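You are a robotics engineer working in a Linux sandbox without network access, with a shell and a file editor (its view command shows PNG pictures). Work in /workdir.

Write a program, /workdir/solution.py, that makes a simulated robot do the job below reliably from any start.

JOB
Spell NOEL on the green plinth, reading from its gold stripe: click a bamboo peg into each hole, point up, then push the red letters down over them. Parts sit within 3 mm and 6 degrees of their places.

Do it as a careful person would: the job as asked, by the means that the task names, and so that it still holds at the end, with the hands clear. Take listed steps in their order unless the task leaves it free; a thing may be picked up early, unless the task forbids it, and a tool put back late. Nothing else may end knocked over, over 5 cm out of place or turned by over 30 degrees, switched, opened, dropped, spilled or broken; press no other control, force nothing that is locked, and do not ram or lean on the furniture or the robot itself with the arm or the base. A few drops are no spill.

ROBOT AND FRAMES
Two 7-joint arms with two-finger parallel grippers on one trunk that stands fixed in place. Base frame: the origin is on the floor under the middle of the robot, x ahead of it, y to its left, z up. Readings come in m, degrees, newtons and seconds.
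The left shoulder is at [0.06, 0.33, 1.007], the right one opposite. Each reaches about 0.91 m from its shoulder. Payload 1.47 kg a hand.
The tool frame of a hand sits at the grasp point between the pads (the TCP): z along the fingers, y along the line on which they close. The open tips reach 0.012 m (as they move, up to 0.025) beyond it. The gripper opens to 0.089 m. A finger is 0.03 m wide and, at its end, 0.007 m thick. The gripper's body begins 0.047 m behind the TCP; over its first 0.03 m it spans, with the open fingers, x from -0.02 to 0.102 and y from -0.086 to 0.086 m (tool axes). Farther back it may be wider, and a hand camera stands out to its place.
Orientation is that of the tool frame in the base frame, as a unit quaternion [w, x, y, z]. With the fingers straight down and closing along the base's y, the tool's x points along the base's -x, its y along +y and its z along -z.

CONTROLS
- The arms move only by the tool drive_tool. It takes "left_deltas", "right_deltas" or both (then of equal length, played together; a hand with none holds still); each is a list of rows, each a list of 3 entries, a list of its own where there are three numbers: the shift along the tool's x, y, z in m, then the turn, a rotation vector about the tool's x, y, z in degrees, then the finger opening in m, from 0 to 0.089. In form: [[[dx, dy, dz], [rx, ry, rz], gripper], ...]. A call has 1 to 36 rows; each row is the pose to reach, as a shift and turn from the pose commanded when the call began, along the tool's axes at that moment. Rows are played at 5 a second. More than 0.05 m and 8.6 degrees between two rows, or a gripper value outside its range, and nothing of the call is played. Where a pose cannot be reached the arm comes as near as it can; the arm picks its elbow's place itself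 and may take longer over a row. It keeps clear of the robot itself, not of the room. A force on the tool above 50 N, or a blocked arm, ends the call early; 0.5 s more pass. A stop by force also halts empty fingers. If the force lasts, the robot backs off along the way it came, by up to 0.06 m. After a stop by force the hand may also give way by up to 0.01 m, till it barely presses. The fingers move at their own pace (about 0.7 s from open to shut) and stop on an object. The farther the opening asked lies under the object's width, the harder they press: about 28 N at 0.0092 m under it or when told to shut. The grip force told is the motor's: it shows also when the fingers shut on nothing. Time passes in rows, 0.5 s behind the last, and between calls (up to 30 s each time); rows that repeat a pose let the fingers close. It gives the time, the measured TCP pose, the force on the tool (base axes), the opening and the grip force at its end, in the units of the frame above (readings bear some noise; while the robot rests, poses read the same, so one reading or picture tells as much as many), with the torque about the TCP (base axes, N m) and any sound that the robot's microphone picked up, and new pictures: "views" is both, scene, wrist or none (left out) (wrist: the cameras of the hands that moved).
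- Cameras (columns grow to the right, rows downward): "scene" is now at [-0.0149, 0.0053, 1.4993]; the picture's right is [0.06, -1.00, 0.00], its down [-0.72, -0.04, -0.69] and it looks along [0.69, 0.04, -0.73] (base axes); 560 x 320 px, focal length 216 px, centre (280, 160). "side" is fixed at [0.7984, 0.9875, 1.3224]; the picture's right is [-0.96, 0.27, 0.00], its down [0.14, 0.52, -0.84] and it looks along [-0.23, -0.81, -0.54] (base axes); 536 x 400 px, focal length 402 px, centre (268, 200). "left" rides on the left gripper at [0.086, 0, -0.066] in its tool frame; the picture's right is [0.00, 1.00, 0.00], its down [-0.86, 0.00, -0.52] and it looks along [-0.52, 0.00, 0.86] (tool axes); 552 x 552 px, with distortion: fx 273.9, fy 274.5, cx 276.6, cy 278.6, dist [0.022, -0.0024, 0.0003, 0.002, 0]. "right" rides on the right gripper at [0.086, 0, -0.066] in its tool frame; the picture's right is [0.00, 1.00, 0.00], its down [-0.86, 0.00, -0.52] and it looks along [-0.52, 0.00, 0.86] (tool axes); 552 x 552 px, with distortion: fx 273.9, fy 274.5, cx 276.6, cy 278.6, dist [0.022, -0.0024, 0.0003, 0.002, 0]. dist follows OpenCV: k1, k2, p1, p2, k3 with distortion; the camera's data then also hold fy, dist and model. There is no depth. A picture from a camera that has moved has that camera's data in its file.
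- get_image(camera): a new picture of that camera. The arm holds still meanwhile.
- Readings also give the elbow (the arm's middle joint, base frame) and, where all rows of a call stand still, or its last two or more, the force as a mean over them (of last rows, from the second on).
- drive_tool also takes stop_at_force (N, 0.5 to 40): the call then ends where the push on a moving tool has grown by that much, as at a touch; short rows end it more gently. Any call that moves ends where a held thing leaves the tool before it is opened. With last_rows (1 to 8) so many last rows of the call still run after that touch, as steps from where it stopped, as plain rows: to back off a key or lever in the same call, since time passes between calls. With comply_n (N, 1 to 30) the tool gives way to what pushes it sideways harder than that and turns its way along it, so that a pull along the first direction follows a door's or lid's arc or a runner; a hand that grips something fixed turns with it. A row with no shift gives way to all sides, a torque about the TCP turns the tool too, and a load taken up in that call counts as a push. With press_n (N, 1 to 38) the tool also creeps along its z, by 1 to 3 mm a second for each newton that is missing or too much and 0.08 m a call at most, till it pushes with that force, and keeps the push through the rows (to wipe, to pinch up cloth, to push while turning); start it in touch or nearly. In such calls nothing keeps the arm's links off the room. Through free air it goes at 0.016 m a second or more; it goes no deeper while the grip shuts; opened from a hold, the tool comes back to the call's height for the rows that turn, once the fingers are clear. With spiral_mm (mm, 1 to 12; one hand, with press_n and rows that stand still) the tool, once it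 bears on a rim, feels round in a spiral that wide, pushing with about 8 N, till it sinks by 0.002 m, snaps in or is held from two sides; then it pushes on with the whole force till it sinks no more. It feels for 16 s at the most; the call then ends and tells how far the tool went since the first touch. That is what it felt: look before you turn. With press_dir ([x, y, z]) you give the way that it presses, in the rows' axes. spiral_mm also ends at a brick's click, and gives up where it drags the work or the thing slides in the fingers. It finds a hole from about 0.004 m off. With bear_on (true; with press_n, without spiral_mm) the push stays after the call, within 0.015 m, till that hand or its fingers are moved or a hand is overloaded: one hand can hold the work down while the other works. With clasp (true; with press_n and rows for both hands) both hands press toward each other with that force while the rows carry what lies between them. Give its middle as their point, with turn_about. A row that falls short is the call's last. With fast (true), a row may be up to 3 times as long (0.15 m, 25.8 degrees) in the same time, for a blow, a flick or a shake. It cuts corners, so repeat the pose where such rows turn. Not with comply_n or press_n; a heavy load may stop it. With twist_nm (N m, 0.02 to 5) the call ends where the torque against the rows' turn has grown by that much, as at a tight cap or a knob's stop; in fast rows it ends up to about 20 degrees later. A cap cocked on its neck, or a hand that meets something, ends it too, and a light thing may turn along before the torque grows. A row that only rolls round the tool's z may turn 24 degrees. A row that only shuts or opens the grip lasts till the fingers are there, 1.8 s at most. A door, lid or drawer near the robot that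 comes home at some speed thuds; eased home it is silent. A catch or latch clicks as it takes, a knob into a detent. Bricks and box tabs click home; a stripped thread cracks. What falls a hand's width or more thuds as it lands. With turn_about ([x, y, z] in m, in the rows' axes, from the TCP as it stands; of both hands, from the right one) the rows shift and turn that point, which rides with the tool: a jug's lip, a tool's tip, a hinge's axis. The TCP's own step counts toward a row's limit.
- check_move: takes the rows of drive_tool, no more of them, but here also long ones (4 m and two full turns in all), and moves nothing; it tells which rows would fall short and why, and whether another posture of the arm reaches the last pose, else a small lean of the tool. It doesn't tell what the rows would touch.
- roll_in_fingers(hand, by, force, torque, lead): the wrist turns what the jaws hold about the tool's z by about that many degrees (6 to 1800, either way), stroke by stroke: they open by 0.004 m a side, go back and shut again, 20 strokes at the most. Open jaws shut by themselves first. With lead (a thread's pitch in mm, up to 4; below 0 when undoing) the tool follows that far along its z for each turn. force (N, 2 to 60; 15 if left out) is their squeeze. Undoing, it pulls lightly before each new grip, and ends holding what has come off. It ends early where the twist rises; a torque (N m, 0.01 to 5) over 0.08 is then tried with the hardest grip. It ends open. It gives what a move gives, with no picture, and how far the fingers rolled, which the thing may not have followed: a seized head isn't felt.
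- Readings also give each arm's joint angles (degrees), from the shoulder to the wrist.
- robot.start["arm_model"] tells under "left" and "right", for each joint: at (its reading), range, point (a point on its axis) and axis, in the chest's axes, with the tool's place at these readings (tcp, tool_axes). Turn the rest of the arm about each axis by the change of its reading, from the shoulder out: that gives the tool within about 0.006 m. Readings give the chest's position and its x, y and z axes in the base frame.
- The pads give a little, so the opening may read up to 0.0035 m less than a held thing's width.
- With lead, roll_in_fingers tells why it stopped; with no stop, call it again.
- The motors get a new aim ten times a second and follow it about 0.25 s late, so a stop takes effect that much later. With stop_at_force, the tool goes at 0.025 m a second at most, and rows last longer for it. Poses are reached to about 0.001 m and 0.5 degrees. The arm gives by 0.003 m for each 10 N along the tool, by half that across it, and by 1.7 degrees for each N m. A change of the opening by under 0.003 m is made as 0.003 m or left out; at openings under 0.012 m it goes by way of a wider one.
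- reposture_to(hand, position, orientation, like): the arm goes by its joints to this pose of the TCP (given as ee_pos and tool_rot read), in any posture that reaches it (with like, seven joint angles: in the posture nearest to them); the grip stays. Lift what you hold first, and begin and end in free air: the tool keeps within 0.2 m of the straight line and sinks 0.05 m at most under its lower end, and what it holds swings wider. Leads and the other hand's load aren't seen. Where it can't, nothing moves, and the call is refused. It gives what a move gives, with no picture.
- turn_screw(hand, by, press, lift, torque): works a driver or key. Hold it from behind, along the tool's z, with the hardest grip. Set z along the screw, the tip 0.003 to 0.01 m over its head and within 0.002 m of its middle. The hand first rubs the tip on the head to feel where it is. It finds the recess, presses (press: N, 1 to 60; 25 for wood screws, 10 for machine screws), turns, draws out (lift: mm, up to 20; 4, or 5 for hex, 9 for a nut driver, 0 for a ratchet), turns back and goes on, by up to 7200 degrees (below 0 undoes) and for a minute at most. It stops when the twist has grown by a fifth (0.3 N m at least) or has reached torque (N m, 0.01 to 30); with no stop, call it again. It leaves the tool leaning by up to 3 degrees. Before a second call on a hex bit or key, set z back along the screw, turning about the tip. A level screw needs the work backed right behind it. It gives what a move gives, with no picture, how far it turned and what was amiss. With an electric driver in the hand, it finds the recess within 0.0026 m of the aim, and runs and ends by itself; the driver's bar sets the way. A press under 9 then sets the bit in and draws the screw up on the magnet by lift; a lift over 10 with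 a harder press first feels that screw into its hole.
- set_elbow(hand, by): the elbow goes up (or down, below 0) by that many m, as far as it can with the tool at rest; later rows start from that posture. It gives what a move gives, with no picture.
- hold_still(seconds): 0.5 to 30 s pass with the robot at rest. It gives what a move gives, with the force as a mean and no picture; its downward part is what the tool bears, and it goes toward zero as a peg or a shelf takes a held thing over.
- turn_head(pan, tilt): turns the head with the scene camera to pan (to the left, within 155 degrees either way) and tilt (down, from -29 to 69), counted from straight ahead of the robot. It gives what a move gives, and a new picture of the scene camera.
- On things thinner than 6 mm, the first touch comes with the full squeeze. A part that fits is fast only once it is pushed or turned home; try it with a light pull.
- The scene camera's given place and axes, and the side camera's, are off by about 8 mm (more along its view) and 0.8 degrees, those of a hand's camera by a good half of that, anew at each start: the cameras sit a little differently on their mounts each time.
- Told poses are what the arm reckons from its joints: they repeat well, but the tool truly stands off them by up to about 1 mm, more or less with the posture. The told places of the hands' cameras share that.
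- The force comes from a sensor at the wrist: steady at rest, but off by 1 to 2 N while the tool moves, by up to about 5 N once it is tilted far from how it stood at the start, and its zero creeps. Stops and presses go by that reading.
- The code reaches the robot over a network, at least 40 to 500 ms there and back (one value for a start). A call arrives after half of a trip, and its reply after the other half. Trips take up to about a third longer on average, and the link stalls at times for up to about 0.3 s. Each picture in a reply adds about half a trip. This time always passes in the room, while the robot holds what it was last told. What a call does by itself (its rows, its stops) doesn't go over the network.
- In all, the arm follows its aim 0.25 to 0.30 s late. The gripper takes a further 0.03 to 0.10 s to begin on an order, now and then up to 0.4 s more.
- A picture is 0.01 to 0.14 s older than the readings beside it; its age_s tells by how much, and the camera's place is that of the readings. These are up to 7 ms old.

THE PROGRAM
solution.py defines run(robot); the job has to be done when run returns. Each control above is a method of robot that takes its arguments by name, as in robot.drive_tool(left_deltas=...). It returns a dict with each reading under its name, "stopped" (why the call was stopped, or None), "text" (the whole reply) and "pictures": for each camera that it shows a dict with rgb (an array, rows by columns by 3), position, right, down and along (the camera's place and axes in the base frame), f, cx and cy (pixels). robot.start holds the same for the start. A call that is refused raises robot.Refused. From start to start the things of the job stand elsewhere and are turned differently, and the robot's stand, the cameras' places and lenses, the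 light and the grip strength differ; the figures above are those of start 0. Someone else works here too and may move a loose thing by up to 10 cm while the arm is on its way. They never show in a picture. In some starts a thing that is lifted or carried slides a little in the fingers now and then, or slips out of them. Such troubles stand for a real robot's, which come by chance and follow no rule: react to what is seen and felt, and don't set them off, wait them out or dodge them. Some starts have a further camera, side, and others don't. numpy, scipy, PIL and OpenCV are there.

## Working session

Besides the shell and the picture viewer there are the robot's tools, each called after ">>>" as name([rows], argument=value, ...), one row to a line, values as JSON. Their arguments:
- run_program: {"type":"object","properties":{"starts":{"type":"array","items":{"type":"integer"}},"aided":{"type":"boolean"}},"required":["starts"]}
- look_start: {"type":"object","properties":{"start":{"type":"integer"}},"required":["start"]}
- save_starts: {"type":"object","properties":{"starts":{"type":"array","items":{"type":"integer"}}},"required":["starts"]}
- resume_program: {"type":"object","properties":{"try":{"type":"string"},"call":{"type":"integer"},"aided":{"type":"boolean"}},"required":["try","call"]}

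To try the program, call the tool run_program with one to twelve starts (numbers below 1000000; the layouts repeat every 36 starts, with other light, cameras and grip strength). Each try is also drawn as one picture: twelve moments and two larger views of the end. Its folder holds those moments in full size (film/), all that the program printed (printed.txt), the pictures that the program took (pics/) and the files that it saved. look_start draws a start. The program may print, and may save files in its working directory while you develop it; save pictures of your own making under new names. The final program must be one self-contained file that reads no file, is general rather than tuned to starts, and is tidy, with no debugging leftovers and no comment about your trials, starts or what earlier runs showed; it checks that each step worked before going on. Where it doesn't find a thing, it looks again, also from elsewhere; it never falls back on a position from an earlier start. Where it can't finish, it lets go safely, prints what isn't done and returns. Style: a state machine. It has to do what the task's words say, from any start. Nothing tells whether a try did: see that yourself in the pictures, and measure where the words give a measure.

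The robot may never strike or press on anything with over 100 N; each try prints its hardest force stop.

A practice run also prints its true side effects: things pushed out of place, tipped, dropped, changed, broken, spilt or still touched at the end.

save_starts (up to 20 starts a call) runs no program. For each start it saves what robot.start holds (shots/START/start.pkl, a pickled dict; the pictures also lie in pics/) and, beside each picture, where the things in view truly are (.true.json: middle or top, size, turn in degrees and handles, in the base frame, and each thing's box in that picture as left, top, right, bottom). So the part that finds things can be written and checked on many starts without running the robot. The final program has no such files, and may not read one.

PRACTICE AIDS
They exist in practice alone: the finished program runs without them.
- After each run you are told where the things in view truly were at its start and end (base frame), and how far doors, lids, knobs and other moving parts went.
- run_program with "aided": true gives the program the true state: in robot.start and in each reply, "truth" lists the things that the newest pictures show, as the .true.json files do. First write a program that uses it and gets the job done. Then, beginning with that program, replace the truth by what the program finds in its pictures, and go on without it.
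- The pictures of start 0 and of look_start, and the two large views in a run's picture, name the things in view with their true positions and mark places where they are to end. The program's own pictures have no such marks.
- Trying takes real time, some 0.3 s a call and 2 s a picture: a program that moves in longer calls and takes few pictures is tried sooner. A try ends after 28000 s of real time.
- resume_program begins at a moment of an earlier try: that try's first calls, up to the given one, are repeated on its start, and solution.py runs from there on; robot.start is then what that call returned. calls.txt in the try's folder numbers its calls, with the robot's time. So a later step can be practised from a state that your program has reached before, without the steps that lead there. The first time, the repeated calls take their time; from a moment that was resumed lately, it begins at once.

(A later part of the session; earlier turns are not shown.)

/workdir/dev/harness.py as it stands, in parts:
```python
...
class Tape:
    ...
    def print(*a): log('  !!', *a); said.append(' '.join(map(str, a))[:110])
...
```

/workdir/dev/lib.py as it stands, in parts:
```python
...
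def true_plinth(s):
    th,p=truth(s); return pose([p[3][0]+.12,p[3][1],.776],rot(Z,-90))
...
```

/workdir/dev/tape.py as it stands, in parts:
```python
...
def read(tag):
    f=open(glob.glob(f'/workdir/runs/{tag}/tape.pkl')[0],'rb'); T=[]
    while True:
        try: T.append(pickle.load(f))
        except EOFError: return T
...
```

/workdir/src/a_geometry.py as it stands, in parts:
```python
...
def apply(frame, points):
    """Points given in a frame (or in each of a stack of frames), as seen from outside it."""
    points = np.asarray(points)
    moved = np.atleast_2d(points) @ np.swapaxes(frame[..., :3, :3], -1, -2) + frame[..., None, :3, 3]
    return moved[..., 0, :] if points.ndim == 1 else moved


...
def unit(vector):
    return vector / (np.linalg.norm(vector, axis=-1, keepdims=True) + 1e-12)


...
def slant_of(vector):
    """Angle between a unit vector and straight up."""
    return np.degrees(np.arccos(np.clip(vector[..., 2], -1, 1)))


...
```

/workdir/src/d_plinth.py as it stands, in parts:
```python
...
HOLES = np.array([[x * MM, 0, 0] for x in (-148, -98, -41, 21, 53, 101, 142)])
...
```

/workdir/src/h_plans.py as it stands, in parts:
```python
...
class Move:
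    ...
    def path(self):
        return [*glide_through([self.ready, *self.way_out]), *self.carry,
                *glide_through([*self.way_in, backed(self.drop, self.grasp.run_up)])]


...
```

```bash
cd /workdir && cat src/i_scene.py; cat dev/harness.py; cat dev/ctx.py dev/presses.py
```

```text
# ---------------------------------------------------------------------------- what is known of the table

class Scene:
    """Where the plinth, the letters and the pegs are, and where they can be put."""

    def __init__(self, arms):
        self.arms, self.plinth = arms, None
        self.letters, self.seated, self.pegs = {}, set(), []
        self.lost = dict.fromkeys(LETTERS)      # letters to look for, and where they were last
        self.peg_last_seen = None
        self.kit = self.clutter = Relief(0.0)
        self.blamed = []                        # arms and tool poses at which something went wrong

    @property
    def top(self):
        return self.plinth[2, 3]

    def set_plinth(self, plinth):
        self.plinth, self.kit = plinth, kit_relief(plinth)

    def local(self, points):
        return apply(inverse(self.plinth), points)

    def seats(self, shape):
        """The poses in which a letter reads right; the O does either way round."""
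        return [self.plinth @ shape.seat @ turn for turn in shape.look_alikes if turn[2, 2] > 0]

    def things(self, kind, without=None):
        pairs = self.letters.items() if kind is Shape else [(peg, peg.frame) for peg in self.pegs]
        return [pair for pair in pairs if pair[0] is not without]

    def frame_of(self, thing):
        return thing.frame if isinstance(thing, Peg) else self.letters[thing]

    def put(self, thing, frame):
        if isinstance(thing, Peg):
            thing.frame = frame
        else:
            self.letters[thing] = frame
            self.lost.pop(thing, None)

    def lose(self, thing):
        if isinstance(thing, Peg):
            self.pegs.remove(thing)
            self.peg_last_seen = thing.frame[:3, 3]
        else:
            self.lost[thing] = self.letters.pop(thing)[:3, 3]
            self.seated.discard(thing)

    def obstacles(self, without=None):
        """The kit with the things on it; a letter that is lost might stand anywhere."""
        top = USUAL_TOP if self.plinth is None else self.top
        ground = Relief(top + BOARD + LETTER_SIZE[2] + 0.005) if self.lost else self.kit
        return ground.plus([apply(frame, thing.surface) for kind in (Shape, Peg)
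                            for thing, frame in self.things(kind, without)])

    def relief(self, without=None):
        return Relief(np.maximum(self.obstacles(without).heights, self.clutter.heights))

    def evidence(self, views, thing):
        return Evidence(views, 'bamboo' if isinstance(thing, Peg) else 'red', self.things(type(thing), thing))

    @property
    def open_holes(self):
        return [hole for hole in range(len(HOLES)) if all(peg.hole != hole for peg in self.pegs)]

    def free_spots(self, without):
        """Points on the ends of the board, those with the most room around them first."""
        spots = apply(self.plinth, [[side * x, y, BOARD] for side in (1, -1) for x in (0.24, 0.28, 0.32)
                                    for y in (-0.125, -0.08, -0.035, 0.01)])
        obstacles = self.obstacles(without)
        room = sum(obstacles.under(spots, berth) < self.top + BOARD + MM for berth in (0.03, 0.045, 0.06, 0.08))
        return [spots[index] for index in np.argsort(-room, kind='stable') if room[index]]

    def resting_places(self, shape, rests, ends_only=False):
        """Free places on the board for a letter, in each of some ways of resting."""
        spots = [(side * x, y) for side in (1, -1) for x in (235, 280, 325) for y in (-125, -80, -35, 10)]
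        spots += [] if ends_only else [(x, -76) for x in range(-180, 181, 60)]
        obstacles, places = self.obstacles(shape), []
        for rest, yaw in itertools.product(rests, range(0, 360, 30)):
            height = np.abs(rest[2]) @ LETTER_SIZE / 2
            frames = pose([[x * MM, y * MM, BOARD + height] for x, y in spots], rot(Z, yaw) @ rest)
            for frame in frames:
                points = apply(frame, shape.sparse)
                if (kit_levels(points * [1.015, 1.04, 1]) == BOARD).all():
                    points = apply(self.plinth, points)
                    if obstacles.under(points, 0.012).max() < self.top + BOARD + MM:
                        crowded = obstacles.under(points, 0.04).max() > self.top + 0.005
                        places.append(Place(self.plinth @ frame, [0.025 * Z], 0.2 * crowded))
        return places

    def way_to_seat(self, shape):
        """Ways from a seat with their costs; between seated neighbours a letter comes from the front."""
        above, front = 0.032 * Z, -0.062 * self.plinth[:3, 1]
        number = LETTERS.index(shape)
        if self.seated & set(LETTERS[max(number - 1, 0):number] + LETTERS[number + 1:number + 2]):
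            return [([above, above + front], 0.0), ([above], 0.8)]
        return [([above], 0.0)]

    def letter_sources(self, shape):
        """A standing letter may be taken with a little lean: it tips into the grip."""
        frame = self.letters[shape]
        x, y, z = self.local(frame[:3, 3])
        if abs(x) < 0.2 and abs(y) < 0.04 and z > 0.045:
            ways = self.way_to_seat(shape)
        else:
            ways = [([0.025 * Z], 0.0)]
        leans = (0, 5, -5, 10, -10) if abs(frame[2, 2]) > 0.98 else (0,)
        pivot = pose(Z * 0.02 * np.sign(frame[2, 2]))
        return [Place(frame @ pivot @ pose(rotation=rot(X, lean)) @ inverse(pivot), way, cost + abs(lean) / 8,
                      exacting=lean != 0) for lean in leans for way, cost in ways]

    def letter_goals(self, shape):
        """Where the arm is too short for the upright letter, its top leans toward the reader."""
        return [Place(self.plinth @ pose(rotation=rot(X, lean)) @ inverse(self.plinth) @ seat, way,
                      cost + 1.5 * (lean / 5) ** 1.5, exacting=True, home=True)
                for seat in self.seats(shape) for lean in (0, 5, 10) for way, cost in self.way_to_seat(shape)]

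    def plan(self, thing, grasps, sources, stages, goals, held):
        """The cost and the first move of a plan; `held` is the arm and the grasp that have the thing already."""
        if not goals:
            return np.inf, None
        if held:
            arm, grasp = held
            grasps, sources = [grasp, *grasps], [Place(arm.commanded @ inverse(grasp.tool), [])]
        planner = Planner(self.arms, thing, grasps, sources, stages, goals,
                          self.obstacles(thing), self.clutter, self.blamed)
        if held:
            planner.begin_in_hand(arm)
        return planner.plan()

    def plan_letter(self, shape, staging, held=None):
        """To the letter's seat; with `staging`, by way of the board if that is easier."""
        upward = self.letters[shape][2, :3]
        rests = [np.eye(3), *(rest for rest in RESTS[2:] if rest[2] @ upward > 0.5 or upward[2] < -0.5)]
        stages = self.resting_places(shape, rests) if staging else []
        return self.plan(shape, letter_grasps(shape), self.letter_sources(shape), stages, self.letter_goals(shape), held)

    def plan_aside(self, shape, held=None):
        """To an end of the board, upright if that can be."""
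        nearest = max(RESTS, key=lambda rest: rest[2] @ self.letters[shape][2, :3])
        goals = self.resting_places(shape, [np.eye(3)], ends_only=True)
        if nearest is not RESTS[0]:
            goals += [replace(place, cost=place.cost + 2) for place in self.resting_places(shape, [nearest], True)]
        return self.plan(shape, letter_grasps(shape), self.letter_sources(shape), [], goals, held)

    def in_hole(self, hole, depth=HOLE_DEPTH):
        """The pose of a peg that stands so deep in a hole."""
        return self.plinth @ pose(HOLES[hole] + Z * (PEG_LENGTH - depth))

    def plan_peg(self, peg, holes, held=None):
        """Into one of the holes; a grasp that reaches too far down the peg sets it in part of the way."""
        turns = [pose(rotation=rot(Z, heading)) for heading in range(0, 360, 15)]
        if peg.hole is not None:
            up = (peg.frame[2, 3] - self.in_hole(peg.hole)[2, 3]) * Z
            sources = [Place(pose(up) @ self.in_hole(peg.hole) @ turn, []) for turn in turns]
            goals = [Place(self.in_hole(peg.hole) @ turn, [up], home=True, hole=peg.hole) for turn in turns]
            return self.plan(peg, peg_grasps(peg), sources, [], goals, held)
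        if peg.standing:
            sources, stages = [Place(peg.frame @ turn, [0.022 * Z]) for turn in turns], []
        else:
            sources = [Place(pose(peg.frame[:3, 3], turn), [0.03 * Z]) for turn in lying_turns(peg.frame[:3, 2])]
            stages = [Place(pose(spot + turn[:, 2] * PEG_LENGTH / 2 + Z * PEG_RADIUS, turn), [0.03 * Z], 0.5)
                      for spot in self.free_spots(peg)[:10] for heading in range(0, 360, 30)
                      for turn in lying_turns(rot(Z, heading) @ X)]
        goals = [Place(self.in_hole(hole, depth) @ turn, [(depth + 0.012) * Z], cost, True, cost == 0, hole)
                 for hole in holes for turn in turns
                 for depth, cost in ((HOLE_DEPTH, 0), (0.012, 3), (0.009, 3.5), (0.006, 4.5))]
        return self.plan(peg, peg_grasps(peg), sources, stages, goals, held)


class Eyes:
    """Takes pictures, and puts the hand cameras where they are needed."""

    ELBOW_ROOM = 0.23

    def __init__(self, robot, readings, scene):
        self.robot, self.readings, self.scene, self.arms = robot, readings, scene, scene.arms
        self.views = []                         # the pictures since anything last moved

    def other(self, arm):
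        return self.arms[arm is self.arms[0]]

    def nearer_arm(self, target):
        return min(self.arms, key=lambda arm: np.linalg.norm(arm.model.shoulder - target))

    def picture(self, arm):
        self.readings.update(self.robot.get_image(camera=arm.side))
        self.views.append(View(self.readings['pictures'][arm.side], self.arms, arm))
        return self.views[-1]

    def go_to_view(self, arm, target, heading, pitch, distance, roll=None, keep_off=()):
        """Aim a camera at a target from about this direction, clear of some postures of the other arm."""
        relief = self.scene.relief()
        for tool, posture in itertools.islice(viewpoints(arm, target, heading, pitch, distance, roll, relief), 4):
            links = arm.model.links(posture)
            if all(gap_between(links, chain) > self.ELBOW_ROOM for chain in keep_off):
                if not keep_off and gap_between(links, self.other(arm).links) < self.ELBOW_ROOM + 0.05:
                    self.park(self.other(arm))
                try:
                    arm.open_to(WIDE_OPEN)
                    travel(arm, tool, relief, posture)
                    return True
                except Trouble:
                    continue
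        return False

    def look(self, arm, target, heading, pitch, distance, roll=None):
        """A picture of a target, or None; the heading counts outward from the shoulder's line to it."""
        heading = heading_of(target - arm.model.shoulder) + arm.outward * heading
        if self.go_to_view(arm, target, heading, pitch, distance, roll and roll * arm.outward):
            return self.picture(arm)
        return None

    def park(self, arm):
        """Draw a hand back to its own side, with its camera on the table."""
        middle = self.scene.plinth[:3, 3] if self.scene.plinth is not None else np.array([0.7, 0.0, USUAL_TOP])
        sight = middle - [0.27, middle[1] + 0.42 * arm.outward, 1.08]
        if not self.go_to_view(arm, middle, heading_of(sight), 35, np.linalg.norm(sight), 0,
                               keep_off=[self.other(arm).links[:2]]):
            raise Trouble(f'the {arm.side} hand cannot be drawn back')

    def post_observer(self, move):
        """Put the idle hand out of a move's way, and if possible where it sees the move's end."""
        arm, target = self.other(move.arm), move.target.frame[:3, 3]
        chains = [move.arm.links, *(move.arm.model.links(posture) for posture in move.trail[::2])]
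        sight = target - apply(arm.tool, CAMERA_PLACE)
        aimed = unit(sight) @ arm.tool[:3, :3] @ rot(Y, -CAMERA_AIM)[:, 2] > 0.87 and np.linalg.norm(sight) < 0.5
        clear = min(gap_between(arm.links, chain) for chain in chains) > self.ELBOW_ROOM
        if clear and arm.width > 0.08 and (aimed or move.target.hole is not None):
            return
        for heading, pitch, distance in ((40, 25, 0.33), (55, 25, 0.4), (55, 30, 0.5), (60, 30, 0.65)):
            if move.target.hole is None and \
                    self.go_to_view(arm, target, -arm.outward * heading, pitch, distance, keep_off=chains):
                return
        self.park(arm)





# ======================================================================== DEV HARNESS
import builtins, pickle, time, traceback, zlib, sys
class Tape:
    def __init__(s, robot, log):
        s.robot, s.start, s.Refused, s.log = robot, robot.start, robot.Refused, log
        s.f = open('tape.pkl', 'wb'); s.keep('start', {}, robot.start); s.n = 0; s.truth = {}; s.pegs = []; s.note(robot.start)
    def keep(s, name, args, reply):
        pickle.dump((name, args, reply), s.f); s.f.flush()
    def note(s, r):
        for t in r.get('truth') or []:
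            s.truth[t['name']] = t
        if r.get('truth'): s.pegs = [t for t in r['truth'] if t['name'] == 'bamboo peg']
    def __getattr__(s, name):
        def call(**args):
            s.n += 1
            try: r = getattr(s.robot, name)(**args)
            except s.robot.Refused as e:
                s.keep(name, args, str(e)); s.log(f'    [{s.n}] {name} REFUSED {e}'); raise
            s.keep(name, args, r); s.note(r)
            extra = {k[-9:]: (r[k][11:90] if k == 'stopped' else r[k]) for k in r if k in ('stopped', 'heard') and r[k] or 'went since' in k or 'fall short' in k}
            if extra: s.log(f'    [{s.n}] {name} {extra}')
            return r
        return call
def instrument(job, tape, log):
    mm = lambda v: (np.asarray(v) * 1e3).round(1).tolist()
    def versus(thing, frame):
        if isinstance(thing, Shape):
            t = tape.truth.get('tall letter ' + thing.name.lower())
            return t and f"err {mm(frame[:3, 3] - t['centre'])} yaw {heading_of(frame[:3, 0]):.0f}/{t['yaw']} tilt {slant_of(frame[:3, 2]):.0f}/{t['tilt']}"
        c = apply(frame, -Z * .019)
        if tape.pegs:
            t = min(tape.pegs, key=lambda t: np.linalg.norm(c - t['centre']))
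            return f"err {mm(c - t['centre'])} tilt {slant_of(frame[:3, 2]):.0f}/{t['tilt']}" + (f" yaw {t.get('yaw')}" if t['tilt'] > 45 else '')
    for st in State:
        if st is State.DONE: continue
        def wrap(f, st=st):
            def g():
                t0, n = time.process_time(), tape.n
                log(f"{job.readings['time_s']:.0f}s [{n}] {st.name}")
                nxt = f(); m = job.move; cpu = time.process_time() - t0
                if cpu > 3: log(f'    cpu {cpu:.1f}')
                if st is State.SURVEY: log('    plinth', mm(job.scene.plinth[:3, 3]), heading_of(job.scene.plinth[:3, 0]).round(2), 'pegs', len(job.scene.pegs), tape.truth.get('sign plinth', {}).get('centre'))
                if st in (State.FIND_LETTERS, State.CHECK_ENDS, State.INSPECT_SIGN):
                    for k, fr in job.scene.letters.items(): log('   ', k.name, mm(job.scene.local(fr[:3, 3])), versus(k, fr))
                if st is State.LET_GO and job.thing in job.scene.letters:
                    fr = job.scene.letters[job.thing]; log('    after', mm(apply(inverse(job.scene.plinth @ job.thing.seat), fr[:3, 3])), versus(job.thing, fr), job.thing in job.scene.seated)
                if st is State.FIND_PEGS:
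                    for p in job.scene.pegs:
                        if p.rim is None: log('    loose', mm(job.scene.local(p.frame[:3, 3])), 'heading %.0f' % heading_of(p.frame[:3, 2]), versus(p, p.frame))
                if st is State.AIM_PEG and m and job.holding: log('    aimed', versus(job.thing, m.arm.tool @ inverse(m.grasp.tool)))
                if st in (State.ENTER_HOLE, State.PRESS_PEG, State.PUSH_LETTER, State.SET_DOWN): log('    off', mm(m.arm.tool[:3, 3] - m.drop[:3, 3]), m.arm.read('contact_force'), 'w', mm(m.arm.width))
                if st is State.GRIP: log('    w', mm(m.arm.width))
                if m and (st is State.CHOOSE or nxt is State.CARRY and st is not State.GRIP):
                    d = lambda T: '%d/%d' % (slant_of(-T[:3, 2]), m.arm.model.roll(T))
                    log(f"    MOVE {getattr(job.thing, 'name', 'peg')} {m.arm.side} {'' if m.grasp.seats else 'W '}{d(m.pick)} > {d(m.drop)} from {mm(job.scene.local(m.source.frame[:3, 3]))} to {mm(job.scene.local(m.target.frame[:3, 3]))} lean {slant_of(m.target.frame[:3, 2]):.0f} rows {len(m.carry)}")
                return nxt
            return g
        setattr(job, st.name.lower(), wrap(getattr(job, st.name.lower())))
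    slip0, measure0, carry0, choose0 = job.measure_slip, job.measure, job.carry, job.choose
    def slip(views):
        s = slip0(views); m = job.move; fr = m.arm.tool @ s @ inverse(m.grasp.tool); nom = m.arm.tool @ inverse(m.grasp.tool)
        log('    slip foot', mm(apply(fr, job.thing.foot) - apply(nom, job.thing.foot)), 'angle %.1f' % turn_of(s)[1], 'fit', versus(job.thing, fr), 'nominal', versus(job.thing, nom)); return s
    def measure(thing, views, hold):
        ev = job.scene.evidence(views, thing); fr = ev.refine(thing, job.scene.frame_of(thing), hold); mf = ev.misfit(thing, fr)
        log('    measure', thing.name, 'misfit', mf if mf is None else round(mf, 3), versus(thing, fr)); return measure0(thing, views, hold)
    rng = np.random.default_rng(zlib.crc32(tape.start['pictures']['scene']['rgb'].tobytes())); dropped = collections.Counter()
    def carry():
        m, kind = job.move, getattr(job.thing, 'name') == 'peg'; chance, most = DROPS[kind]
        if len(m.source.way) and rng.random() < chance and dropped[kind] < most:
            dropped[kind] += 1; path = [*glide_through(m.way_out, 0.01), *glide_through([m.way_out[-1], *m.carry], 0.01)]; n = rng.integers(3, len(path) + 1)
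            if kind: job.thing.rim = None
            m.arm.move(path[:n]); log('  !! FORCED DROP', job.thing.name, n, len(path)); m.arm.open_to(m.grasp.opening); m.arm.open_to(0.); raise Trouble('forced drop')
        return carry0()
    def choose():
        if PEGS_ONLY and job.pegs_inspected and all(p.home for p in job.scene.pegs) and len(job.scene.pegs) == 7: return State.FINISH
        return choose0()
    job.measure_slip, job.measure, job.carry, job.choose = slip, measure, carry, choose
    def spy(name):
        f = globals()[name]
        def g(view, at, *a):
            r = f(view, at, *a); log('   ', name, mm(r[0] - at), '%.3f' % r[1]); return r
        globals()[name] = g
    spy('locate_end'); spy('locate_hole')
PEGS_ONLY, DROPS = False, {True: (0, 0), False: (0, 0)}
def run(robot):
    global print
    out = open('log.txt', 'w'); said = []
    def log(*a): builtins.print(*a, file=out, flush=True)
    def print(*a): log('  !!', *a); said.append(' '.join(map(str, a))[:110])
    tape = Tape(robot, log); job = Job(tape); instrument(job, tape, log)
    try: job.run()
    except Exception: log(traceback.format_exc()); said.append(traceback.format_exc()[-300:])
    builtins.print(f"t={job.readings['time_s']:.0f} calls={tape.n}", ' | '.join(said[-8:]))
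import sys,re,glob
tag=sys.argv[1]; before=int(sys.argv[2]); after=int(sys.argv[3]); nth=int(sys.argv[4]) if len(sys.argv)>4 else 0
L=[l.rstrip() for l in open(f'/workdir/runs/{tag}/log.txt') if 'peg height' not in l and not re.search(r'\] (CHOOSE|APPROACH|LET_GO|CARRY|CHECK_GRIP)$',l.rstrip())]
idx=[i for i,l in enumerate(L) if '!!' in l]; i=idx[nth]
print('==',tag,len(idx)); print('\n'.join(re.sub(r'\s+',' ',l)[:170] for l in L[max(0,i-before):i+after]))
from tape import *
import re
def presses(tag):
    T=read(tag); s=int(tag.split('start')[1]); P=true_plinth(s); rd=dict(T[0][2]); last=None; pl=None
    for n,(name,args,r) in enumerate(T):
        if not isinstance(r,dict) or name=='check_move': continue
        if name=='drive_tool' and 'press_n' in args:
            side='left' if 'left_deltas' in args else 'right'; tcp=np.array(rd[side+'_ee_pos'])
            w,x,y,z=rd[side+'_tool_rot']; R=Rotation.from_quat([x,y,z,w]).as_matrix()
            t=min((t for t in last if t['name']=='bamboo peg'),key=lambda t:np.linalg.norm(np.array(t['centre'])-lasttcp[side]+R[:,2]*-.02))
            Pp=P.copy(); 
            if pl: Pp[:2,3]=pl['centre'][:2]
            c=np.array(t['centre'])+tcp-lasttcp[side]; H=apply(Pp,HOLES); h=np.linalg.norm(H-c,axis=1).argmin(); e=(c-H[h])*1e3
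            ax=unit(R[:,0]*[1,1,0]); ay=R[:,1]; went=[r[k] for k in r if 'went since' in k]; went=np.array(went[0])*1e3 if went else np.zeros(3)
            print(f"{s:3d} {n:4d} h{h} {side[0]} tilt {slant_of(-R[:,2]):2.0f}{'lo' if R[2,0]<0 else 'hi'} err x{e@ax:5.1f} y{e@ay:5.1f} foot {e[2]-19:4.1f} pegtilt {t['tilt']:3d} | went x{went@ax:5.1f} y{went@ay:5.1f} z{went[2]:6.1f} {r['time_s']-rd['time_s']:4.1f}s N{args['press_n']} grip {rd[side+'_grasp_force']:.0f} {'sank' if 'sank' in str(r['stopped']) else str(r['stopped'])[28:60]} {r.get('heard') or 'XXXX'}")
        rd.update(r)
        if r.get('truth'):
            last=r['truth']; lasttcp={h:np.array(rd[h+'_ee_pos']) for h in('left','right')}; pl=next((t for t in last if t['name']=='sign plinth'),pl)
if __name__=='__main__':
    for d in sorted(glob.glob('runs/'+sys.argv[1])): presses(os.path.basename(d))
```

```bash
cd /workdir && grep -v -E '\] (CHOOSE|APPROACH|LET_GO|CARRY|CHECK_GRIP)$' runs/019_start12/log.txt | sed -E 's/\s+/ /g' | cut -c1-170 | head -120
```

```text
0s [0] FIND_PLINTH
0s [0] SURVEY
 plinth [695.0, 29.0, 775.6] -89.99 pegs 7 [0.695, 0.03, 0.764]
59s [31] FIND_LETTERS
 cpu 8.2
 O [-115.0, -166.3, 31.2] err [-0.3, -1.1, -0.2] yaw 76/76.0 tilt 0/0
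 L [-278.8, 36.6, 30.8] err [0.6, -0.1, -0.6] yaw 94/95.0 tilt 0/0
 E [443.3, 52.3, -19.7] err [0.4, -2.3, 0.9] yaw -151/-150.0 tilt 92/90
82s [39] FIND_LETTERS
 O [-115.0, -166.3, 31.2] err [-0.3, -1.1, -0.2] yaw 76/76.0 tilt 0/0
 L [-278.8, 36.6, 30.8] err [0.6, -0.1, -0.6] yaw 94/95.0 tilt 0/0
 E [443.3, 52.3, -19.7] err [0.4, -2.3, 0.9] yaw -151/-150.0 tilt 92/90
 N [218.4, -79.8, 31.4] err [1.2, -0.4, -0.0] yaw -73/-74.0 tilt 0/0
82s [39] CHECK_ENDS
 measure E misfit 0.012 err [1.3, -1.5, 0.8] yaw -151/-150.0 tilt 92/90
 O [-115.0, -166.3, 31.2] err [-0.3, -1.1, -0.2] yaw 76/76.0 tilt 0/0
 L [-278.8, 36.6, 30.8] err [0.6, -0.1, -0.6] yaw 94/95.0 tilt 0/0
 E [442.6, 53.2, -19.8] err [1.3, -1.5, 0.8] yaw -151/-150.0 tilt 92/90
 N [218.4, -79.8, 31.4] err [1.2, -0.4, -0.0] yaw -73/-74.0 tilt 0/0
 MOVE peg left 15/-10 > 15/-72 from [-120.0, -120.0, 14.0] to [-148.0, 0.0, 20.0] lean 0 rows 15
 measure peg misfit 0.112 err [-0.0, -1.0, -0.4] tilt 0/0
93s [46] GRIP
 w 8.0
102s [49] AIM_PEG
 locate_end [-0.6, 0.7, 0.7] 0.984
 locate_end [-0.6, -0.9, -1.0] 0.971
 locate_hole [-1.4, 0.2, 0.0] 0.908
 aimed err [0.0, 0.3, -0.1] tilt 0/2
102s [50] ENTER_HOLE
 [52] drive_tool {'stopped': 'row 6 (left hand): the force on the tool changed by as much as was asked; the c'}
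 off [-0.5, 0.4, 30.6] [-0.3, -0.9, 0.0] w 8.0
106s [53] AIM_PEG
 locate_end [-1.4, -0.5, -0.6] 0.985
 locate_end [-1.2, -2.1, -2.4] 0.975
 locate_hole [-1.2, 0.2, 0.0] 0.921
 aimed err [0.3, -0.9, 0.2] tilt 0/0
106s [54] ENTER_HOLE
 [56] drive_tool {'stopped': 'row 10 (left hand): the force on the tool changed by as much as was asked; the '}
 off [0.1, -0.6, 13.9] [-0.5, -0.8, 0.8] w 8.0
 MOVE peg left 15/-72 > 15/-72 from [-148.0, 0.0, 33.9] to [-148.0, 0.0, 20.0] lean 0 rows 1
 measure peg misfit 0.234 err [-0.0, -1.0, -0.5] tilt 0/2
114s [61] GRIP
 w 8.0
119s [63] PRESS_PEG
 [64] drive_tool {'stopped': 'row 13 (left hand): it sank and bears again, or is held from two sides; the com', 'rst touch': [0.0, -0.0005, -0.0137], 'heard': 'snap'}
 off [0.0, 0.0, -2.8] [-0.5, -0.4, 1.9] w 8.0
 MOVE peg left 15/-34 > 15/-83 from [-80.0, -120.0, 14.0] to [-98.0, 0.0, 20.0] lean 0 rows 7
 measure peg misfit 0.104 err [0.0, -1.0, -0.4] tilt 0/0
133s [71] GRIP
 w 8.0
140s [74] AIM_PEG
 locate_end [-1.1, 0.6, 0.3] 0.989
 locate_end [-1.5, -1.1, -1.6] 0.957
 locate_hole [-1.0, 0.4, 0.0] 0.923
 aimed err [-0.7, -1.0, -0.4] tilt 0/1
140s [75] ENTER_HOLE
 [77] drive_tool {'stopped': 'row 7 (left hand): the force on the tool changed by as much as was asked; the c'}
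 off [0.1, -0.0, 30.4] [-0.3, -0.2, 0.2] w 8.0
145s [78] AIM_PEG
 locate_end [-1.2, -0.5, -0.9] 0.989
 locate_end [-1.6, -2.2, -2.8] 0.963
 locate_hole [-1.2, 0.2, 0.0] 0.927
 aimed err [-1.2, -1.5, 0.9] tilt 0/1
145s [79] ENTER_HOLE
 [81] drive_tool {'stopped': 'row 6 (left hand): the force on the tool changed by as much as was asked; the c'}
 off [0.1, 0.6, 30.0] [-0.5, -0.5, 0.0] w 8.0
150s [82] AIM_PEG
 locate_end [-1.5, 0.7, 0.3] 0.991
 locate_end [-2.0, -1.1, -1.8] 0.956
 locate_hole [-1.4, 0.4, 0.0] 0.915
 aimed err [-0.7, -1.7, 0.6] tilt 0/1
150s [83] ENTER_HOLE
 [85] drive_tool {'stopped': 'row 5 (left hand): the force on the tool changed by as much as was asked; the c'}
 off [-0.1, -0.6, 29.3] [-0.6, -0.6, 0.0] w 8.0
154s [86] AIM_PEG
 locate_end [-0.6, 0.7, 0.6] 0.988
 locate_end [-1.1, -1.0, -1.3] 0.959
 locate_hole [-0.8, 0.6, 0.0] 0.932
 aimed err [-0.9, -0.8, -1.1] tilt 0/1
154s [87] ENTER_HOLE
 [89] drive_tool {'stopped': 'row 6 (left hand): the force on the tool changed by as much as was asked; the c'}
 off [0.1, 0.3, 30.2] [-0.4, -0.3, 0.1] w 8.0
159s [90] AIM_PEG
 locate_end [-1.6, 0.3, -0.1] 0.990
 locate_end [-2.0, -1.4, -2.1] 0.963
 locate_hole [-1.4, 0.0, 0.0] 0.922
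 aimed err [-0.2, -0.4, -0.2] tilt 0/1
159s [91] ENTER_HOLE
 [93] drive_tool {'stopped': 'row 6 (left hand): the force on the tool changed by as much as was asked; the c'}
 off [-0.3, 0.3, 29.6] [-0.6, -0.5, 0.4] w 8.0
164s [94] AIM_PEG
 locate_end [-1.4, 0.2, -0.1] 0.987
 locate_end [-1.8, -1.5, -2.1] 0.956
 locate_hole [-1.6, 0.4, 0.0] 0.932
 aimed err [-0.1, -1.1, -0.8] tilt 0/0
164s [95] ENTER_HOLE
 [97] drive_tool {'stopped': 'row 6 (left hand): the force on the tool changed by as much as was asked; the c'}
 off [-0.4, 0.5, 29.7] [-0.5, -0.5, 0.3] w 8.0
168s [98] AIM_PEG
 locate_end [-1.4, 0.2, -0.1] 0.986
 locate_end [-1.9, -1.6, -2.2] 0.950
 locate_hole [-1.6, 0.4, 0.0] 0.927
 aimed err [-0.3, -0.8, -0.7] tilt 0/0
168s [99] ENTER_HOLE
 [101] drive_tool {'stopped': 'row 7 (left hand): the force on the tool changed by as much as was asked; the c'}
 off [-0.4, 0.3, 30.2] [-0.6, -0.5, 0.1] w 8.0
173s [102] AIM_PEG
 locate_end [-1.9, 0.7, 0.1] 0.984
 locate_end [-2.3, -1.0, -1.8] 0.957
 locate_hole [-1.6, 0.6, 0.0] 0.932
 aimed err [-0.4, -0.3, -0.2] tilt 0/0
173s [103] ENTER_HOLE
 [105] drive_tool {'stopped': 'row 6 (left hand): the force on the tool changed by as much as was asked; the c'}
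 off [0.1, 0.3, 29.9] [-0.3, -0.4, 0.1] w 8.0
178s [106] AIM_PEG
 locate_end [-1.3, 0.6, 0.3] 0.987
 locate_end [-1.7, -1.1, -1.6] 0.962
 locate_hole [-1.6, 0.4, 0.0] 0.927
 aimed err [0.5, -0.2, -0.5] tilt 0/0
178s [107] ENTER_HOLE
```

```bash
cd /workdir && cat dev/tape.py && cat > dev/touches.py <<'E'
from tape import *
import re
def touches(tag):
    T=read(tag); s=int(tag.split('start')[1]); P=true_plinth(s); rd=dict(T[0][2]); last=None; pl=None
    for n,(name,args,r) in enumerate(T):
        if not isinstance(r,dict) or name=='check_move': continue
        if name=='drive_tool' and args.get('stop_at_force')==3 and last:
            side='left' if 'left_deltas' in args else 'right'; tcp=np.array(rd[side+'_ee_pos']); end=np.array(r[side+'_ee_pos'])
            w,x,y,z=rd[side+'_tool_rot']; R=Rotation.from_quat([x,y,z,w]).as_matrix()
            t=min((t for t in last if t['name']=='bamboo peg'),key=lambda t:np.linalg.norm(np.array(t['centre'])-lasttcp[side]+R[:,2]*-.02))
            Pp=P.copy()
            if pl: Pp[:2,3]=pl['centre'][:2]
            c=np.array(t['centre'])+end-lasttcp[side]; H=apply(Pp,HOLES); h=np.linalg.norm(H-c,axis=1).argmin(); e=(c-H[h])*1e3
            ax=unit(R[:,0]*[1,1,0]); ay=R[:,1]
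            print(f"{s:3d} {n:4d} h{h} {side[0]} tilt {slant_of(-R[:,2]):2.0f} err x{e@ax:5.1f} y{e@ay:5.1f} foot {e[2]-19:5.1f} pegtilt {t['tilt']:3d} went {(end-tcp)[2]*1e3:5.1f} of {len(args[side+'_deltas'])} rows, stop {str(r['stopped'])[:6]} F {r[side+'_contact_force']} dt {r['time_s']-rd['time_s']:.1f}")
        rd.update(r)
        if r.get('truth'):
            last=r['truth']; lasttcp={h:np.array(rd[h+'_ee_pos']) for h in('left','right')}; pl=next((t for t in last if t['name']=='sign plinth'),pl)
if __name__=='__main__':
    for d in sorted(glob.glob('runs/'+sys.argv[1])): touches(os.path.basename(d))
E
python dev/touches.py '019_start12' | head -50; python - <<'E'
import sys; sys.path.insert(0,'/workdir/dev')
from tape import *
T=read('019_start12')
print(T[52][2]['text'])
print(T[56][2]['text'])
E
```

```text
from lib import *
def read(tag):
    f=open(glob.glob(f'/workdir/runs/{tag}/tape.pkl')[0],'rb'); T=[]
    while True:
        try: T.append(pickle.load(f))
        except EOFError: return T
class Rec:
    def __init__(s,tag,upto=10**6):
        s.T=read(tag); rd=dict(s.T[0][2]); s.arms=[Arm(None,rd,h) for h in('left','right')]; s.V={}; s.rd=rd
        for n,(name,args,r) in enumerate(s.T[:upto+1]):
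            if isinstance(r,dict) and name!='check_move': rd.update(r)
            if name=='get_image':
                a=s.arms[args['camera']=='right']; v=View(r['pictures'][a.side],s.arms,a); v.truth=r.get('truth',[]); v.n=n; v.tools=[x.tool for x in s.arms]; v.widths=[x.width for x in s.arms]; s.V[n]=v
        s.TP=true_plinth(int(tag.split('start')[1])); V=list(s.V.values())[:12]
        s.S=[(v,*m[:2]) for v in V if (m:=match_holes(v,s.TP))]; s.P,s.res=calibrate(s.S,s.TP,s.arms); [v.recalibrated() for v in V]
    def letter(s,v,k):
        for t in v.truth:
            if t['name']=='tall letter '+k.name.lower(): return pose(t['centre'],rot(Z,t['yaw']))
def tile(v,c,r,things=(),chan=None,size=260):
    im,M=crop(v,c,r,size)
    if chan:
        a=cv2.warpAffine(getattr(v,chan),M,(size,size)); im=cv2.cvtColor((128+120*a).astype(np.uint8),cv2.COLOR_GRAY2BGR)
    for k,f,col in things:
        for piece in k.pieces:
            p=v.project(apply(f,piece))@M[:,:2].T+M[:,2]; cv2.polylines(im,[cv2.convexHull(np.rint(p*16).astype(np.int32))],True,col,1,cv2.LINE_AA,4)
    cv2.putText(im,str(getattr(v,'n','')),(3,14),0,.5,(255,255,255),1); return im
 12   52 h0 l tilt 15 err x  0.9 y  0.8 foot  -1.2 pegtilt   1 went  -4.2 of 13 rows, stop stoppe F [-0.4, -0.4, 0.2] dt 1.8
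 12   56 h0 l tilt 15 err x  0.6 y -0.4 foot  -4.9 pegtilt   0 went  -6.9 of 13 rows, stop stoppe F [-0.5, -0.8, 0.8] dt 2.6
 12   77 h1 l tilt 15 err x  1.0 y -1.1 foot  -1.4 pegtilt   1 went  -4.4 of 13 rows, stop stoppe F [-0.7, -0.4, 0.4] dt 1.9
 12   81 h1 l tilt 15 err x -0.5 y  0.1 foot  -1.0 pegtilt   1 went  -3.0 of 13 rows, stop stoppe F [-0.4, -1.0, 0.5] dt 1.7
 12   85 h1 l tilt 16 err x -2.0 y -0.6 foot  -0.0 pegtilt   1 went  -2.0 of 13 rows, stop stoppe F [-0.3, -0.5, 0.7] dt 1.7
 12   89 h1 l tilt 15 err x  1.9 y -1.1 foot   0.0 pegtilt   1 went  -3.0 of 13 rows, stop stoppe F [-0.3, -0.4, 0.7] dt 1.8
 12   93 h1 l tilt 15 err x -0.8 y -0.2 foot  -1.1 pegtilt   1 went  -4.1 of 13 rows, stop stoppe F [-0.6, -0.7, 0.1] dt 1.8
 12   97 h1 l tilt 15 err x  1.8 y -1.3 foot   0.1 pegtilt   0 went  -2.9 of 13 rows, stop stoppe F [-0.3, -0.3, 0.6] dt 1.8
 12  101 h1 l tilt 15 err x  0.4 y  0.5 foot  -0.8 pegtilt   0 went  -3.8 of 13 rows, stop stoppe F [-0.6, -0.5, 0.8] dt 1.9
 12  105 h1 l tilt 16 err x -0.4 y -1.7 foot   0.3 pegtilt   0 went  -2.7 of 13 rows, stop stoppe F [-0.6, -0.5, 0.4] dt 1.7
 12  109 h1 l tilt 15 err x  0.1 y -0.3 foot  -0.6 pegtilt   0 went  -3.6 of 13 rows, stop stoppe F [-0.8, -0.9, 0.2] dt 1.9
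 12  113 h1 l tilt 15 err x  3.1 y -0.1 foot  -0.2 pegtilt   0 went  -2.2 of 13 rows, stop stoppe F [-0.6, -0.7, 0.8] dt 1.7
 12  117 h1 l tilt 15 err x -1.2 y  1.0 foot   0.0 pegtilt   0 went  -3.0 of 13 rows, stop stoppe F [-0.7, -0.6, 0.4] dt 1.8
 12  121 h1 l tilt 15 err x  1.9 y -1.1 foot   0.1 pegtilt   1 went  -2.9 of 13 rows, stop stoppe F [-0.6, -0.5, 0.8] dt 1.8
 12  125 h1 l tilt 15 err x  2.5 y  0.1 foot   0.2 pegtilt   0 went  -2.8 of 13 rows, stop stoppe F [-0.5, -0.5, 0.5] dt 1.7
 12  129 h1 l tilt 15 err x -0.7 y -0.1 foot  -0.6 pegtilt   0 went  -3.6 of 13 rows, stop stoppe F [-1.2, -0.5, 0.5] dt 1.8
 12  133 h1 l tilt 16 err x -2.3 y  0.5 foot   0.1 pegtilt   0 went  -2.9 of 13 rows, stop stoppe F [-0.5, -0.4, 0.5] dt 1.6
 12  137 h1 l tilt 15 err x  3.6 y -0.6 foot   0.4 pegtilt   1 went  -3.6 of 13 rows, stop stoppe F [-0.8, -0.5, 0.5] dt 1.7
 12  140 h0 l tilt 15 err x-78.4 y 57.4 foot -24.5 pegtilt   0 went -20.5 of 17 rows, stop stoppe F [-0.7, -0.6, 0.8] dt 1.9
 12  262 h1 l tilt 15 err x  0.2 y -1.4 foot  -0.2 pegtilt   1 went  -3.2 of 13 rows, stop stoppe F [-1.5, -0.4, 1.0] dt 1.9
 12  266 h1 l tilt 15 err x -1.0 y -1.2 foot  -0.8 pegtilt   1 went  -2.8 of 13 rows, stop stoppe F [-0.6, -0.8, 1.2] dt 1.8
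 12  270 h1 l tilt 15 err x -1.2 y -1.1 foot  -0.2 pegtilt   1 went  -2.2 of 13 rows, stop stoppe F [-0.5, -0.8, 1.0] dt 1.8
 12  274 h1 l tilt 15 err x  1.0 y -0.3 foot  -1.1 pegtilt   1 went  -3.1 of 13 rows, stop stoppe F [-0.7, -0.3, 0.7] dt 1.9
 12  278 h1 l tilt 15 err x -0.7 y -0.5 foot  -1.3 pegtilt   1 went  -4.3 of 13 rows, stop stoppe F [-0.4, -0.9, 1.2] dt 2.0
 12  282 h1 l tilt 15 err x -0.1 y -0.6 foot  -0.5 pegtilt   0 went  -4.5 of 13 rows, stop stoppe F [-0.6, -0.9, 1.0] dt 1.9
 12  286 h1 l tilt 15 err x  0.8 y  2.1 foot   0.2 pegtilt   0 went  -2.8 of 13 rows, stop stoppe F [-0.7, -0.6, 1.3] dt 1.8
 12  290 h1 l tilt 15 err x -0.8 y  0.2 foot  -0.9 pegtilt   0 went  -3.9 of 13 rows, stop stoppe F [-1.0, -1.0, 0.9] dt 1.9
 12  294 h1 l tilt 15 err x -3.2 y -0.4 foot   0.0 pegtilt   0 went  -3.0 of 13 rows, stop stoppe F [-0.7, -0.6, 0.9] dt 1.7
 12  298 h1 l tilt 15 err x  2.1 y  0.6 foot  -0.4 pegtilt   0 went  -3.4 of 13 rows, stop stoppe F [-0.8, -0.8, 1.2] dt 1.8
 12  302 h1 l tilt 15 err x -0.8 y -0.4 foot  -0.5 pegtilt   0 went  -3.5 of 13 rows, stop stoppe F [-0.6, -1.1, 1.2] dt 2.0
 12  306 h1 l tilt 15 err x  1.7 y -1.0 foot  -0.1 pegtilt   0 went  -3.1 of 13 rows, stop stoppe F [-0.7, -0.9, 1.0] dt 1.8
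 12  310 h1 l tilt 15 err x  1.1 y  0.2 foot   0.0 pegtilt   0 went  -3.0 of 13 rows, stop stoppe F [-0.6, -1.1, 1.1] dt 1.7
 12  314 h1 l tilt 15 err x -2.2 y -1.8 foot   0.1 pegtilt   0 went  -2.9 of 13 rows, stop stoppe F [-0.8, -0.8, 1.5] dt 1.6
 12  318 h1 l tilt 15 err x -3.4 y -1.0 foot  -0.2 pegtilt   0 went  -3.2 of 13 rows, stop stoppe F [-0.8, -0.8, 1.2] dt 1.8
 12  322 h1 l tilt 15 err x  3.4 y -0.0 foot  -0.1 pegtilt   0 went  -3.1 of 13 rows, stop stoppe F [-0.7, -0.7, 1.1] dt 1.9
 12  325 h0 l tilt 15 err x-82.4 y 58.2 foot -17.3 pegtilt  24 went -16.3 of 17 rows, stop stoppe F [-0.9, -1.0, 1.5] dt 1.7
 12  336 h1 l tilt 15 err x  0.7 y -0.4 foot  -0.6 pegtilt   0 went  -3.6 of 13 rows, stop stoppe F [-1.2, -0.3, 1.1] dt 1.8
 12  340 h1 l tilt 15 err x -0.7 y  0.6 foot  -1.2 pegtilt   0 went  -4.2 of 13 rows, stop stoppe F [-0.9, -1.4, 0.6] dt 1.9
 12  344 h1 l tilt 15 err x -2.2 y -0.3 foot  -0.0 pegtilt   0 went  -3.0 of 13 rows, stop stoppe F [-0.8, -0.9, 0.9] dt 1.8
 12  348 h1 l tilt 15 err x  1.0 y  0.4 foot   0.1 pegtilt   0 went  -2.9 of 13 rows, stop stoppe F [-0.7, -1.2, 1.5] dt 1.7
 12  352 h1 l tilt 15 err x -0.6 y  1.3 foot  -0.2 pegtilt   1 went  -3.2 of 13 rows, stop stoppe F [-0.7, -1.3, 0.8] dt 1.8
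 12  356 h1 l tilt 15 err x  0.5 y -1.1 foot  -0.8 pegtilt   1 went  -3.8 of 13 rows, stop stoppe F [-1.4, -0.8, 0.7] dt 1.8
 12  360 h1 l tilt 15 err x  1.2 y  0.4 foot  -0.2 pegtilt   1 went  -3.2 of 13 rows, stop stoppe F [-0.8, -1.0, 1.0] dt 1.7
 12  364 h1 l tilt 15 err x -0.1 y -0.9 foot  -0.9 pegtilt   0 went  -3.9 of 13 rows, stop stoppe F [-0.7, -1.0, 0.6] dt 1.8
 12  368 h1 l tilt 15 err x -2.9 y  0.3 foot  -0.1 pegtilt   1 went  -3.1 of 13 rows, stop stoppe F [-1.1, -0.9, 0.8] dt 1.8
 12  372 h1 l tilt 15 err x  2.5 y -1.1 foot  -0.4 pegtilt   1 went  -2.4 of 13 rows, stop stoppe F [-1.0, -0.9, 1.0] dt 1.8
 12  376 h1 l tilt 15 err x -2.0 y  0.5 foot  -0.4 pegtilt   0 went  -3.4 of 13 rows, stop stoppe F [-0.6, -1.1, 0.9] dt 1.9
 12  380 h1 l tilt 15 err x  1.9 y -1.7 foot  -0.3 pegtilt   0 went  -3.3 of 13 rows, stop stoppe F [-0.6, -0.8, 1.0] dt 1.8
 12  384 h1 l tilt 15 err x  1.1 y  0.5 foot   0.2 pegtilt   0 went  -2.8 of 13 rows, stop stoppe F [-0.7, -1.1, 1.0] dt 1.8
 12  388 h1 l tilt 15 err x -1.6 y -1.8 foot  -0.4 pegtilt   0 went  -3.4 of 13 rows, stop stoppe F [-0.7, -1.2, 1.1] dt 1.8
time_s: 105.0
left_ee_pos: [0.6939, 0.1776, 0.824]
left_tool_rot: [-0.093, 0.702, -0.7, -0.092]
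left_contact_force: [-0.4, -0.4, 0.2]
left_ft_torque: [0.1, -0.08, -0.02]
left_grip_width: 0.008
left_grasp_force: 27.9
left_joint angles: [14.7, 49.0, 5.7, 68.5, -20.0, 68.8, -62.9]
left_elbow: [0.3058, 0.26, 1.16]
right_ee_pos: [0.7113, -0.3278, 0.8539]
right_tool_rot: [0.287, 0.574, 0.733, -0.226]
right_contact_force: [-0.5, -0.3, 0.1]
right_ft_torque: [0.04, -0.06, 0.05]
right_grip_width: 0.0887
right_grasp_force: 0.0
right_joint angles: [-6.5, 46.8, 29.3, 80.0, -67.3, 76.6, -59.4]
right_elbow: [0.306, -0.3318, 1.1742]
left joints allow a turn about the tool's z of: [120.0, -260.0]
chest position: [-0.0, -0.0, 1.007]
chest axes: [[1.0, 0.0, 0.0], [0.0, 1.0, 0.0], [0.0, 0.0, 1.0]]
head pan, tilt: [3.8, 46.6]
stopped in row 6 (left hand): the force on the tool changed by as much as was asked; the commanded pose now lies on the row's line, as far along as the tool got
time_s: 110.5
left_ee_pos: [0.6946, 0.1782, 0.8199]
left_tool_rot: [0.092, -0.7, 0.702, 0.092]
left_contact_force: [-0.5, -0.8, 0.8]
left_ft_torque: [0.13, -0.07, -0.01]
left_grip_width: 0.008
left_grasp_force: 27.7
left_joint angles: [14.5, 49.4, 5.8, 68.5, -20.1, 68.4, -63.2]
left_elbow: [0.307, 0.2609, 1.158]
right_ee_pos: [0.7112, -0.3278, 0.8539]
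right_tool_rot: [0.287, 0.574, 0.733, -0.226]
right_contact_force: [-0.6, -0.5, 0.1]
right_ft_torque: [0.06, -0.07, 0.06]
right_grip_width: 0.0887
right_grasp_force: 0.1
right_joint angles: [-6.5, 46.8, 29.3, 80.0, -67.3, 76.6, -59.4]
right_elbow: [0.306, -0.3318, 1.1742]
left joints allow a turn about the tool's z of: [120.0, -260.0]
chest position: [-0.0, -0.0, 1.007]
chest axes: [[1.0, 0.0, 0.0], [0.0, 1.0, 0.0], [0.0, 0.0, 1.0]]
head pan, tilt: [3.8, 46.6]
stopped in row 10 (left hand): the force on the tool changed by as much as was asked; the commanded pose now lies on the row's line, as far along as the tool got
```

```bash
cd /workdir && for s in 1 3 21; do echo "== $s"; grep -n -A16 'INSPECT_PEGS' runs/019_start$s/log.txt | sed -E 's/\s+/ /g' | cut -c1-140 | head -22; done; python dev/touches.py '019_start[13]' | cut -c1-90 | head -40
```

```text
== 1
346:417s [274] INSPECT_PEGS
347- measure peg misfit 0.708 err [-0.8, -0.2, 1.3] tilt 0/0
348- !! The peg is not where it was.
349- measure peg misfit 0.059 err [-0.4, -0.6, -0.2] tilt 0/0
350- measure peg misfit 0.013 err [-0.1, -0.7, -0.5] tilt 0/0
351- measure peg misfit 0.0 err [-0.2, -0.6, -0.2] tilt 0/0
352- measure peg misfit 0.001 err [-0.1, -0.6, -0.3] tilt 0/0
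353- measure peg misfit 0.017 err [0.1, -0.4, 1.0] tilt 0/0
354- measure peg misfit 0.431 err [0.0, -0.2, 2.9] tilt 0/0
355- !! The peg is not where it was.
356-434s [282] CHOOSE
357-434s [282] FIND_PEGS
358-452s [290] CHOOSE
359-452s [290] FIND_PEGS
360-474s [300] CHOOSE
361-474s [300] FIND_PEGS
362-499s [310] CHOOSE
== 3
233:274s [181] INSPECT_PEGS
234- measure peg misfit 0.414 err [0.4, 0.1, 2.7] tilt 0/0
235- !! The peg is not where it was.
236- measure peg misfit 0.003 err [-1.3, 0.8, 1.8] tilt 0/0
237- measure peg misfit 0.02 err [-1.1, 1.1, 1.3] tilt 0/0
238- measure peg misfit 0.007 err [-1.0, 1.5, 1.0] tilt 0/0
239- measure peg misfit 0.028 err [-0.8, 1.5, 0.5] tilt 0/0
240- measure peg misfit 0.139 err [-0.1, 1.5, 0.8] tilt 0/0
241- measure peg misfit 0.908 err [-0.1, 0.2, 2.4] tilt 0/0
242- !! The peg is not where it was.
243-299s [192] CHOOSE
244-299s [192] FIND_PEGS
245-317s [202] CHOOSE
246-317s [202] FIND_PEGS
247-345s [214] CHOOSE
248-345s [214] FIND_PEGS
249-371s [225] CHOOSE
== 21
575:755s [423] INSPECT_PEGS
576- measure peg misfit 0.635 err [1.4, 1.3, 0.9] tilt 0/0
577- !! The peg is not where it was.
578- measure peg misfit 0.016 err [2.0, 1.7, -1.4] tilt 0/0
579- measure peg misfit 0.041 err [2.8, 1.4, -1.6] tilt 0/0
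580- measure peg misfit 0.034 err [3.1, 1.1, -1.9] tilt 0/0
581- measure peg misfit 0.823 err [2.2, 0.9, 3.3] tilt 0/0
582- !! The peg is not where it was.
583- measure peg misfit 0.025 err [1.9, 1.6, -0.1] tilt 0/0
584- measure peg misfit 0.024 err [2.6, 1.5, -0.9] tilt 0/0
585-777s [431] CHOOSE
586-777s [431] FIND_PEGS
587-790s [437] CHOOSE
588-790s [437] FIND_PEGS
589-826s [450] CHOOSE
590-826s [450] FIND_PEGS
591-849s [458] CHOOSE
  1   43 h0 l tilt 15 err x -0.0 y  0.2 foot  -4.6 pegtilt   0 went  -7.6 of 13 rows, stop
  1   70 h1 l tilt 15 err x -0.0 y -0.1 foot  -3.2 pegtilt   1 went  -6.2 of 13 rows, stop
  1   98 h2 l tilt 15 err x  0.1 y -0.2 foot  -5.0 pegtilt   1 went  -8.0 of 13 rows, stop
  1  125 h3 l tilt 15 err x  0.4 y -0.2 foot  -5.3 pegtilt   0 went  -8.3 of 13 rows, stop
  1  156 h4 r tilt 30 err x -0.3 y -0.4 foot  -4.1 pegtilt   0 went  -7.1 of 13 rows, stop
  1  188 h5 r tilt 15 err x  1.1 y -0.5 foot  -0.9 pegtilt   1 went  -4.9 of 13 rows, stop
  1  192 h5 r tilt 15 err x -1.9 y -0.0 foot   0.6 pegtilt   1 went  -1.4 of 13 rows, stop
  1  196 h5 r tilt 15 err x -1.0 y  0.5 foot  -0.1 pegtilt   1 went  -3.1 of 13 rows, stop
  1  200 h5 r tilt 15 err x  1.3 y -0.1 foot  -0.9 pegtilt   1 went  -3.9 of 13 rows, stop
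  1  205 h5 r tilt 15 err x -1.2 y  1.0 foot  -0.3 pegtilt   1 went  -3.3 of 13 rows, stop
  1  209 h5 r tilt 15 err x  0.9 y -0.1 foot  -5.4 pegtilt   1 went  -8.4 of 13 rows, stop
  1  236 h6 r tilt 15 err x  0.7 y  0.8 foot  -0.2 pegtilt   1 went  -3.2 of 13 rows, stop
  1  240 h6 r tilt 15 err x -0.1 y -0.2 foot  -0.9 pegtilt   1 went  -2.9 of 13 rows, stop
  1  244 h6 r tilt 15 err x -0.5 y -0.2 foot  -1.5 pegtilt   1 went  -3.5 of 13 rows, stop
  1  248 h6 r tilt 15 err x  2.1 y  0.4 foot   0.5 pegtilt   1 went  -2.5 of 13 rows, stop
  1  252 h6 r tilt 15 err x -0.7 y  2.0 foot  -0.2 pegtilt   1 went  -3.2 of 13 rows, stop
  1  256 h6 r tilt 15 err x  1.0 y  1.0 foot  -5.0 pegtilt   1 went  -8.0 of 13 rows, stop
  3   41 h0 l tilt 15 err x -0.3 y  0.5 foot  -1.2 pegtilt   1 went  -4.2 of 13 rows, stop
  3   45 h0 l tilt 15 err x  0.1 y  0.1 foot  -5.2 pegtilt   1 went  -7.2 of 13 rows, stop
  3   64 h1 l tilt 15 err x  0.1 y -0.6 foot  -5.3 pegtilt   2 went  -7.3 of 13 rows, stop
  3   83 h2 l tilt 15 err x  0.2 y  0.8 foot  -4.9 pegtilt   2 went  -7.9 of 13 rows, stop
  3  102 h3 l tilt 15 err x -0.5 y  1.0 foot  -0.7 pegtilt   2 went  -3.7 of 13 rows, stop
  3  106 h3 l tilt 15 err x -0.4 y -0.0 foot  -0.9 pegtilt   2 went  -2.9 of 13 rows, stop
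  3  110 h3 l tilt 15 err x -1.0 y  0.7 foot  -0.7 pegtilt   1 went  -2.7 of 13 rows, stop
  3  114 h3 l tilt 15 err x  0.2 y  0.8 foot  -5.6 pegtilt   2 went  -7.6 of 13 rows, stop
  3  133 h4 l tilt 15 err x -0.2 y  0.4 foot  -4.3 pegtilt   1 went  -7.3 of 13 rows, stop
  3  152 h5 l tilt 15 err x -0.0 y -0.3 foot  -5.4 pegtilt   1 went  -7.4 of 13 rows, stop
  3  171 h6 l tilt 15 err x  0.5 y -0.9 foot  -5.3 pegtilt   2 went  -7.3 of 13 rows, stop
```

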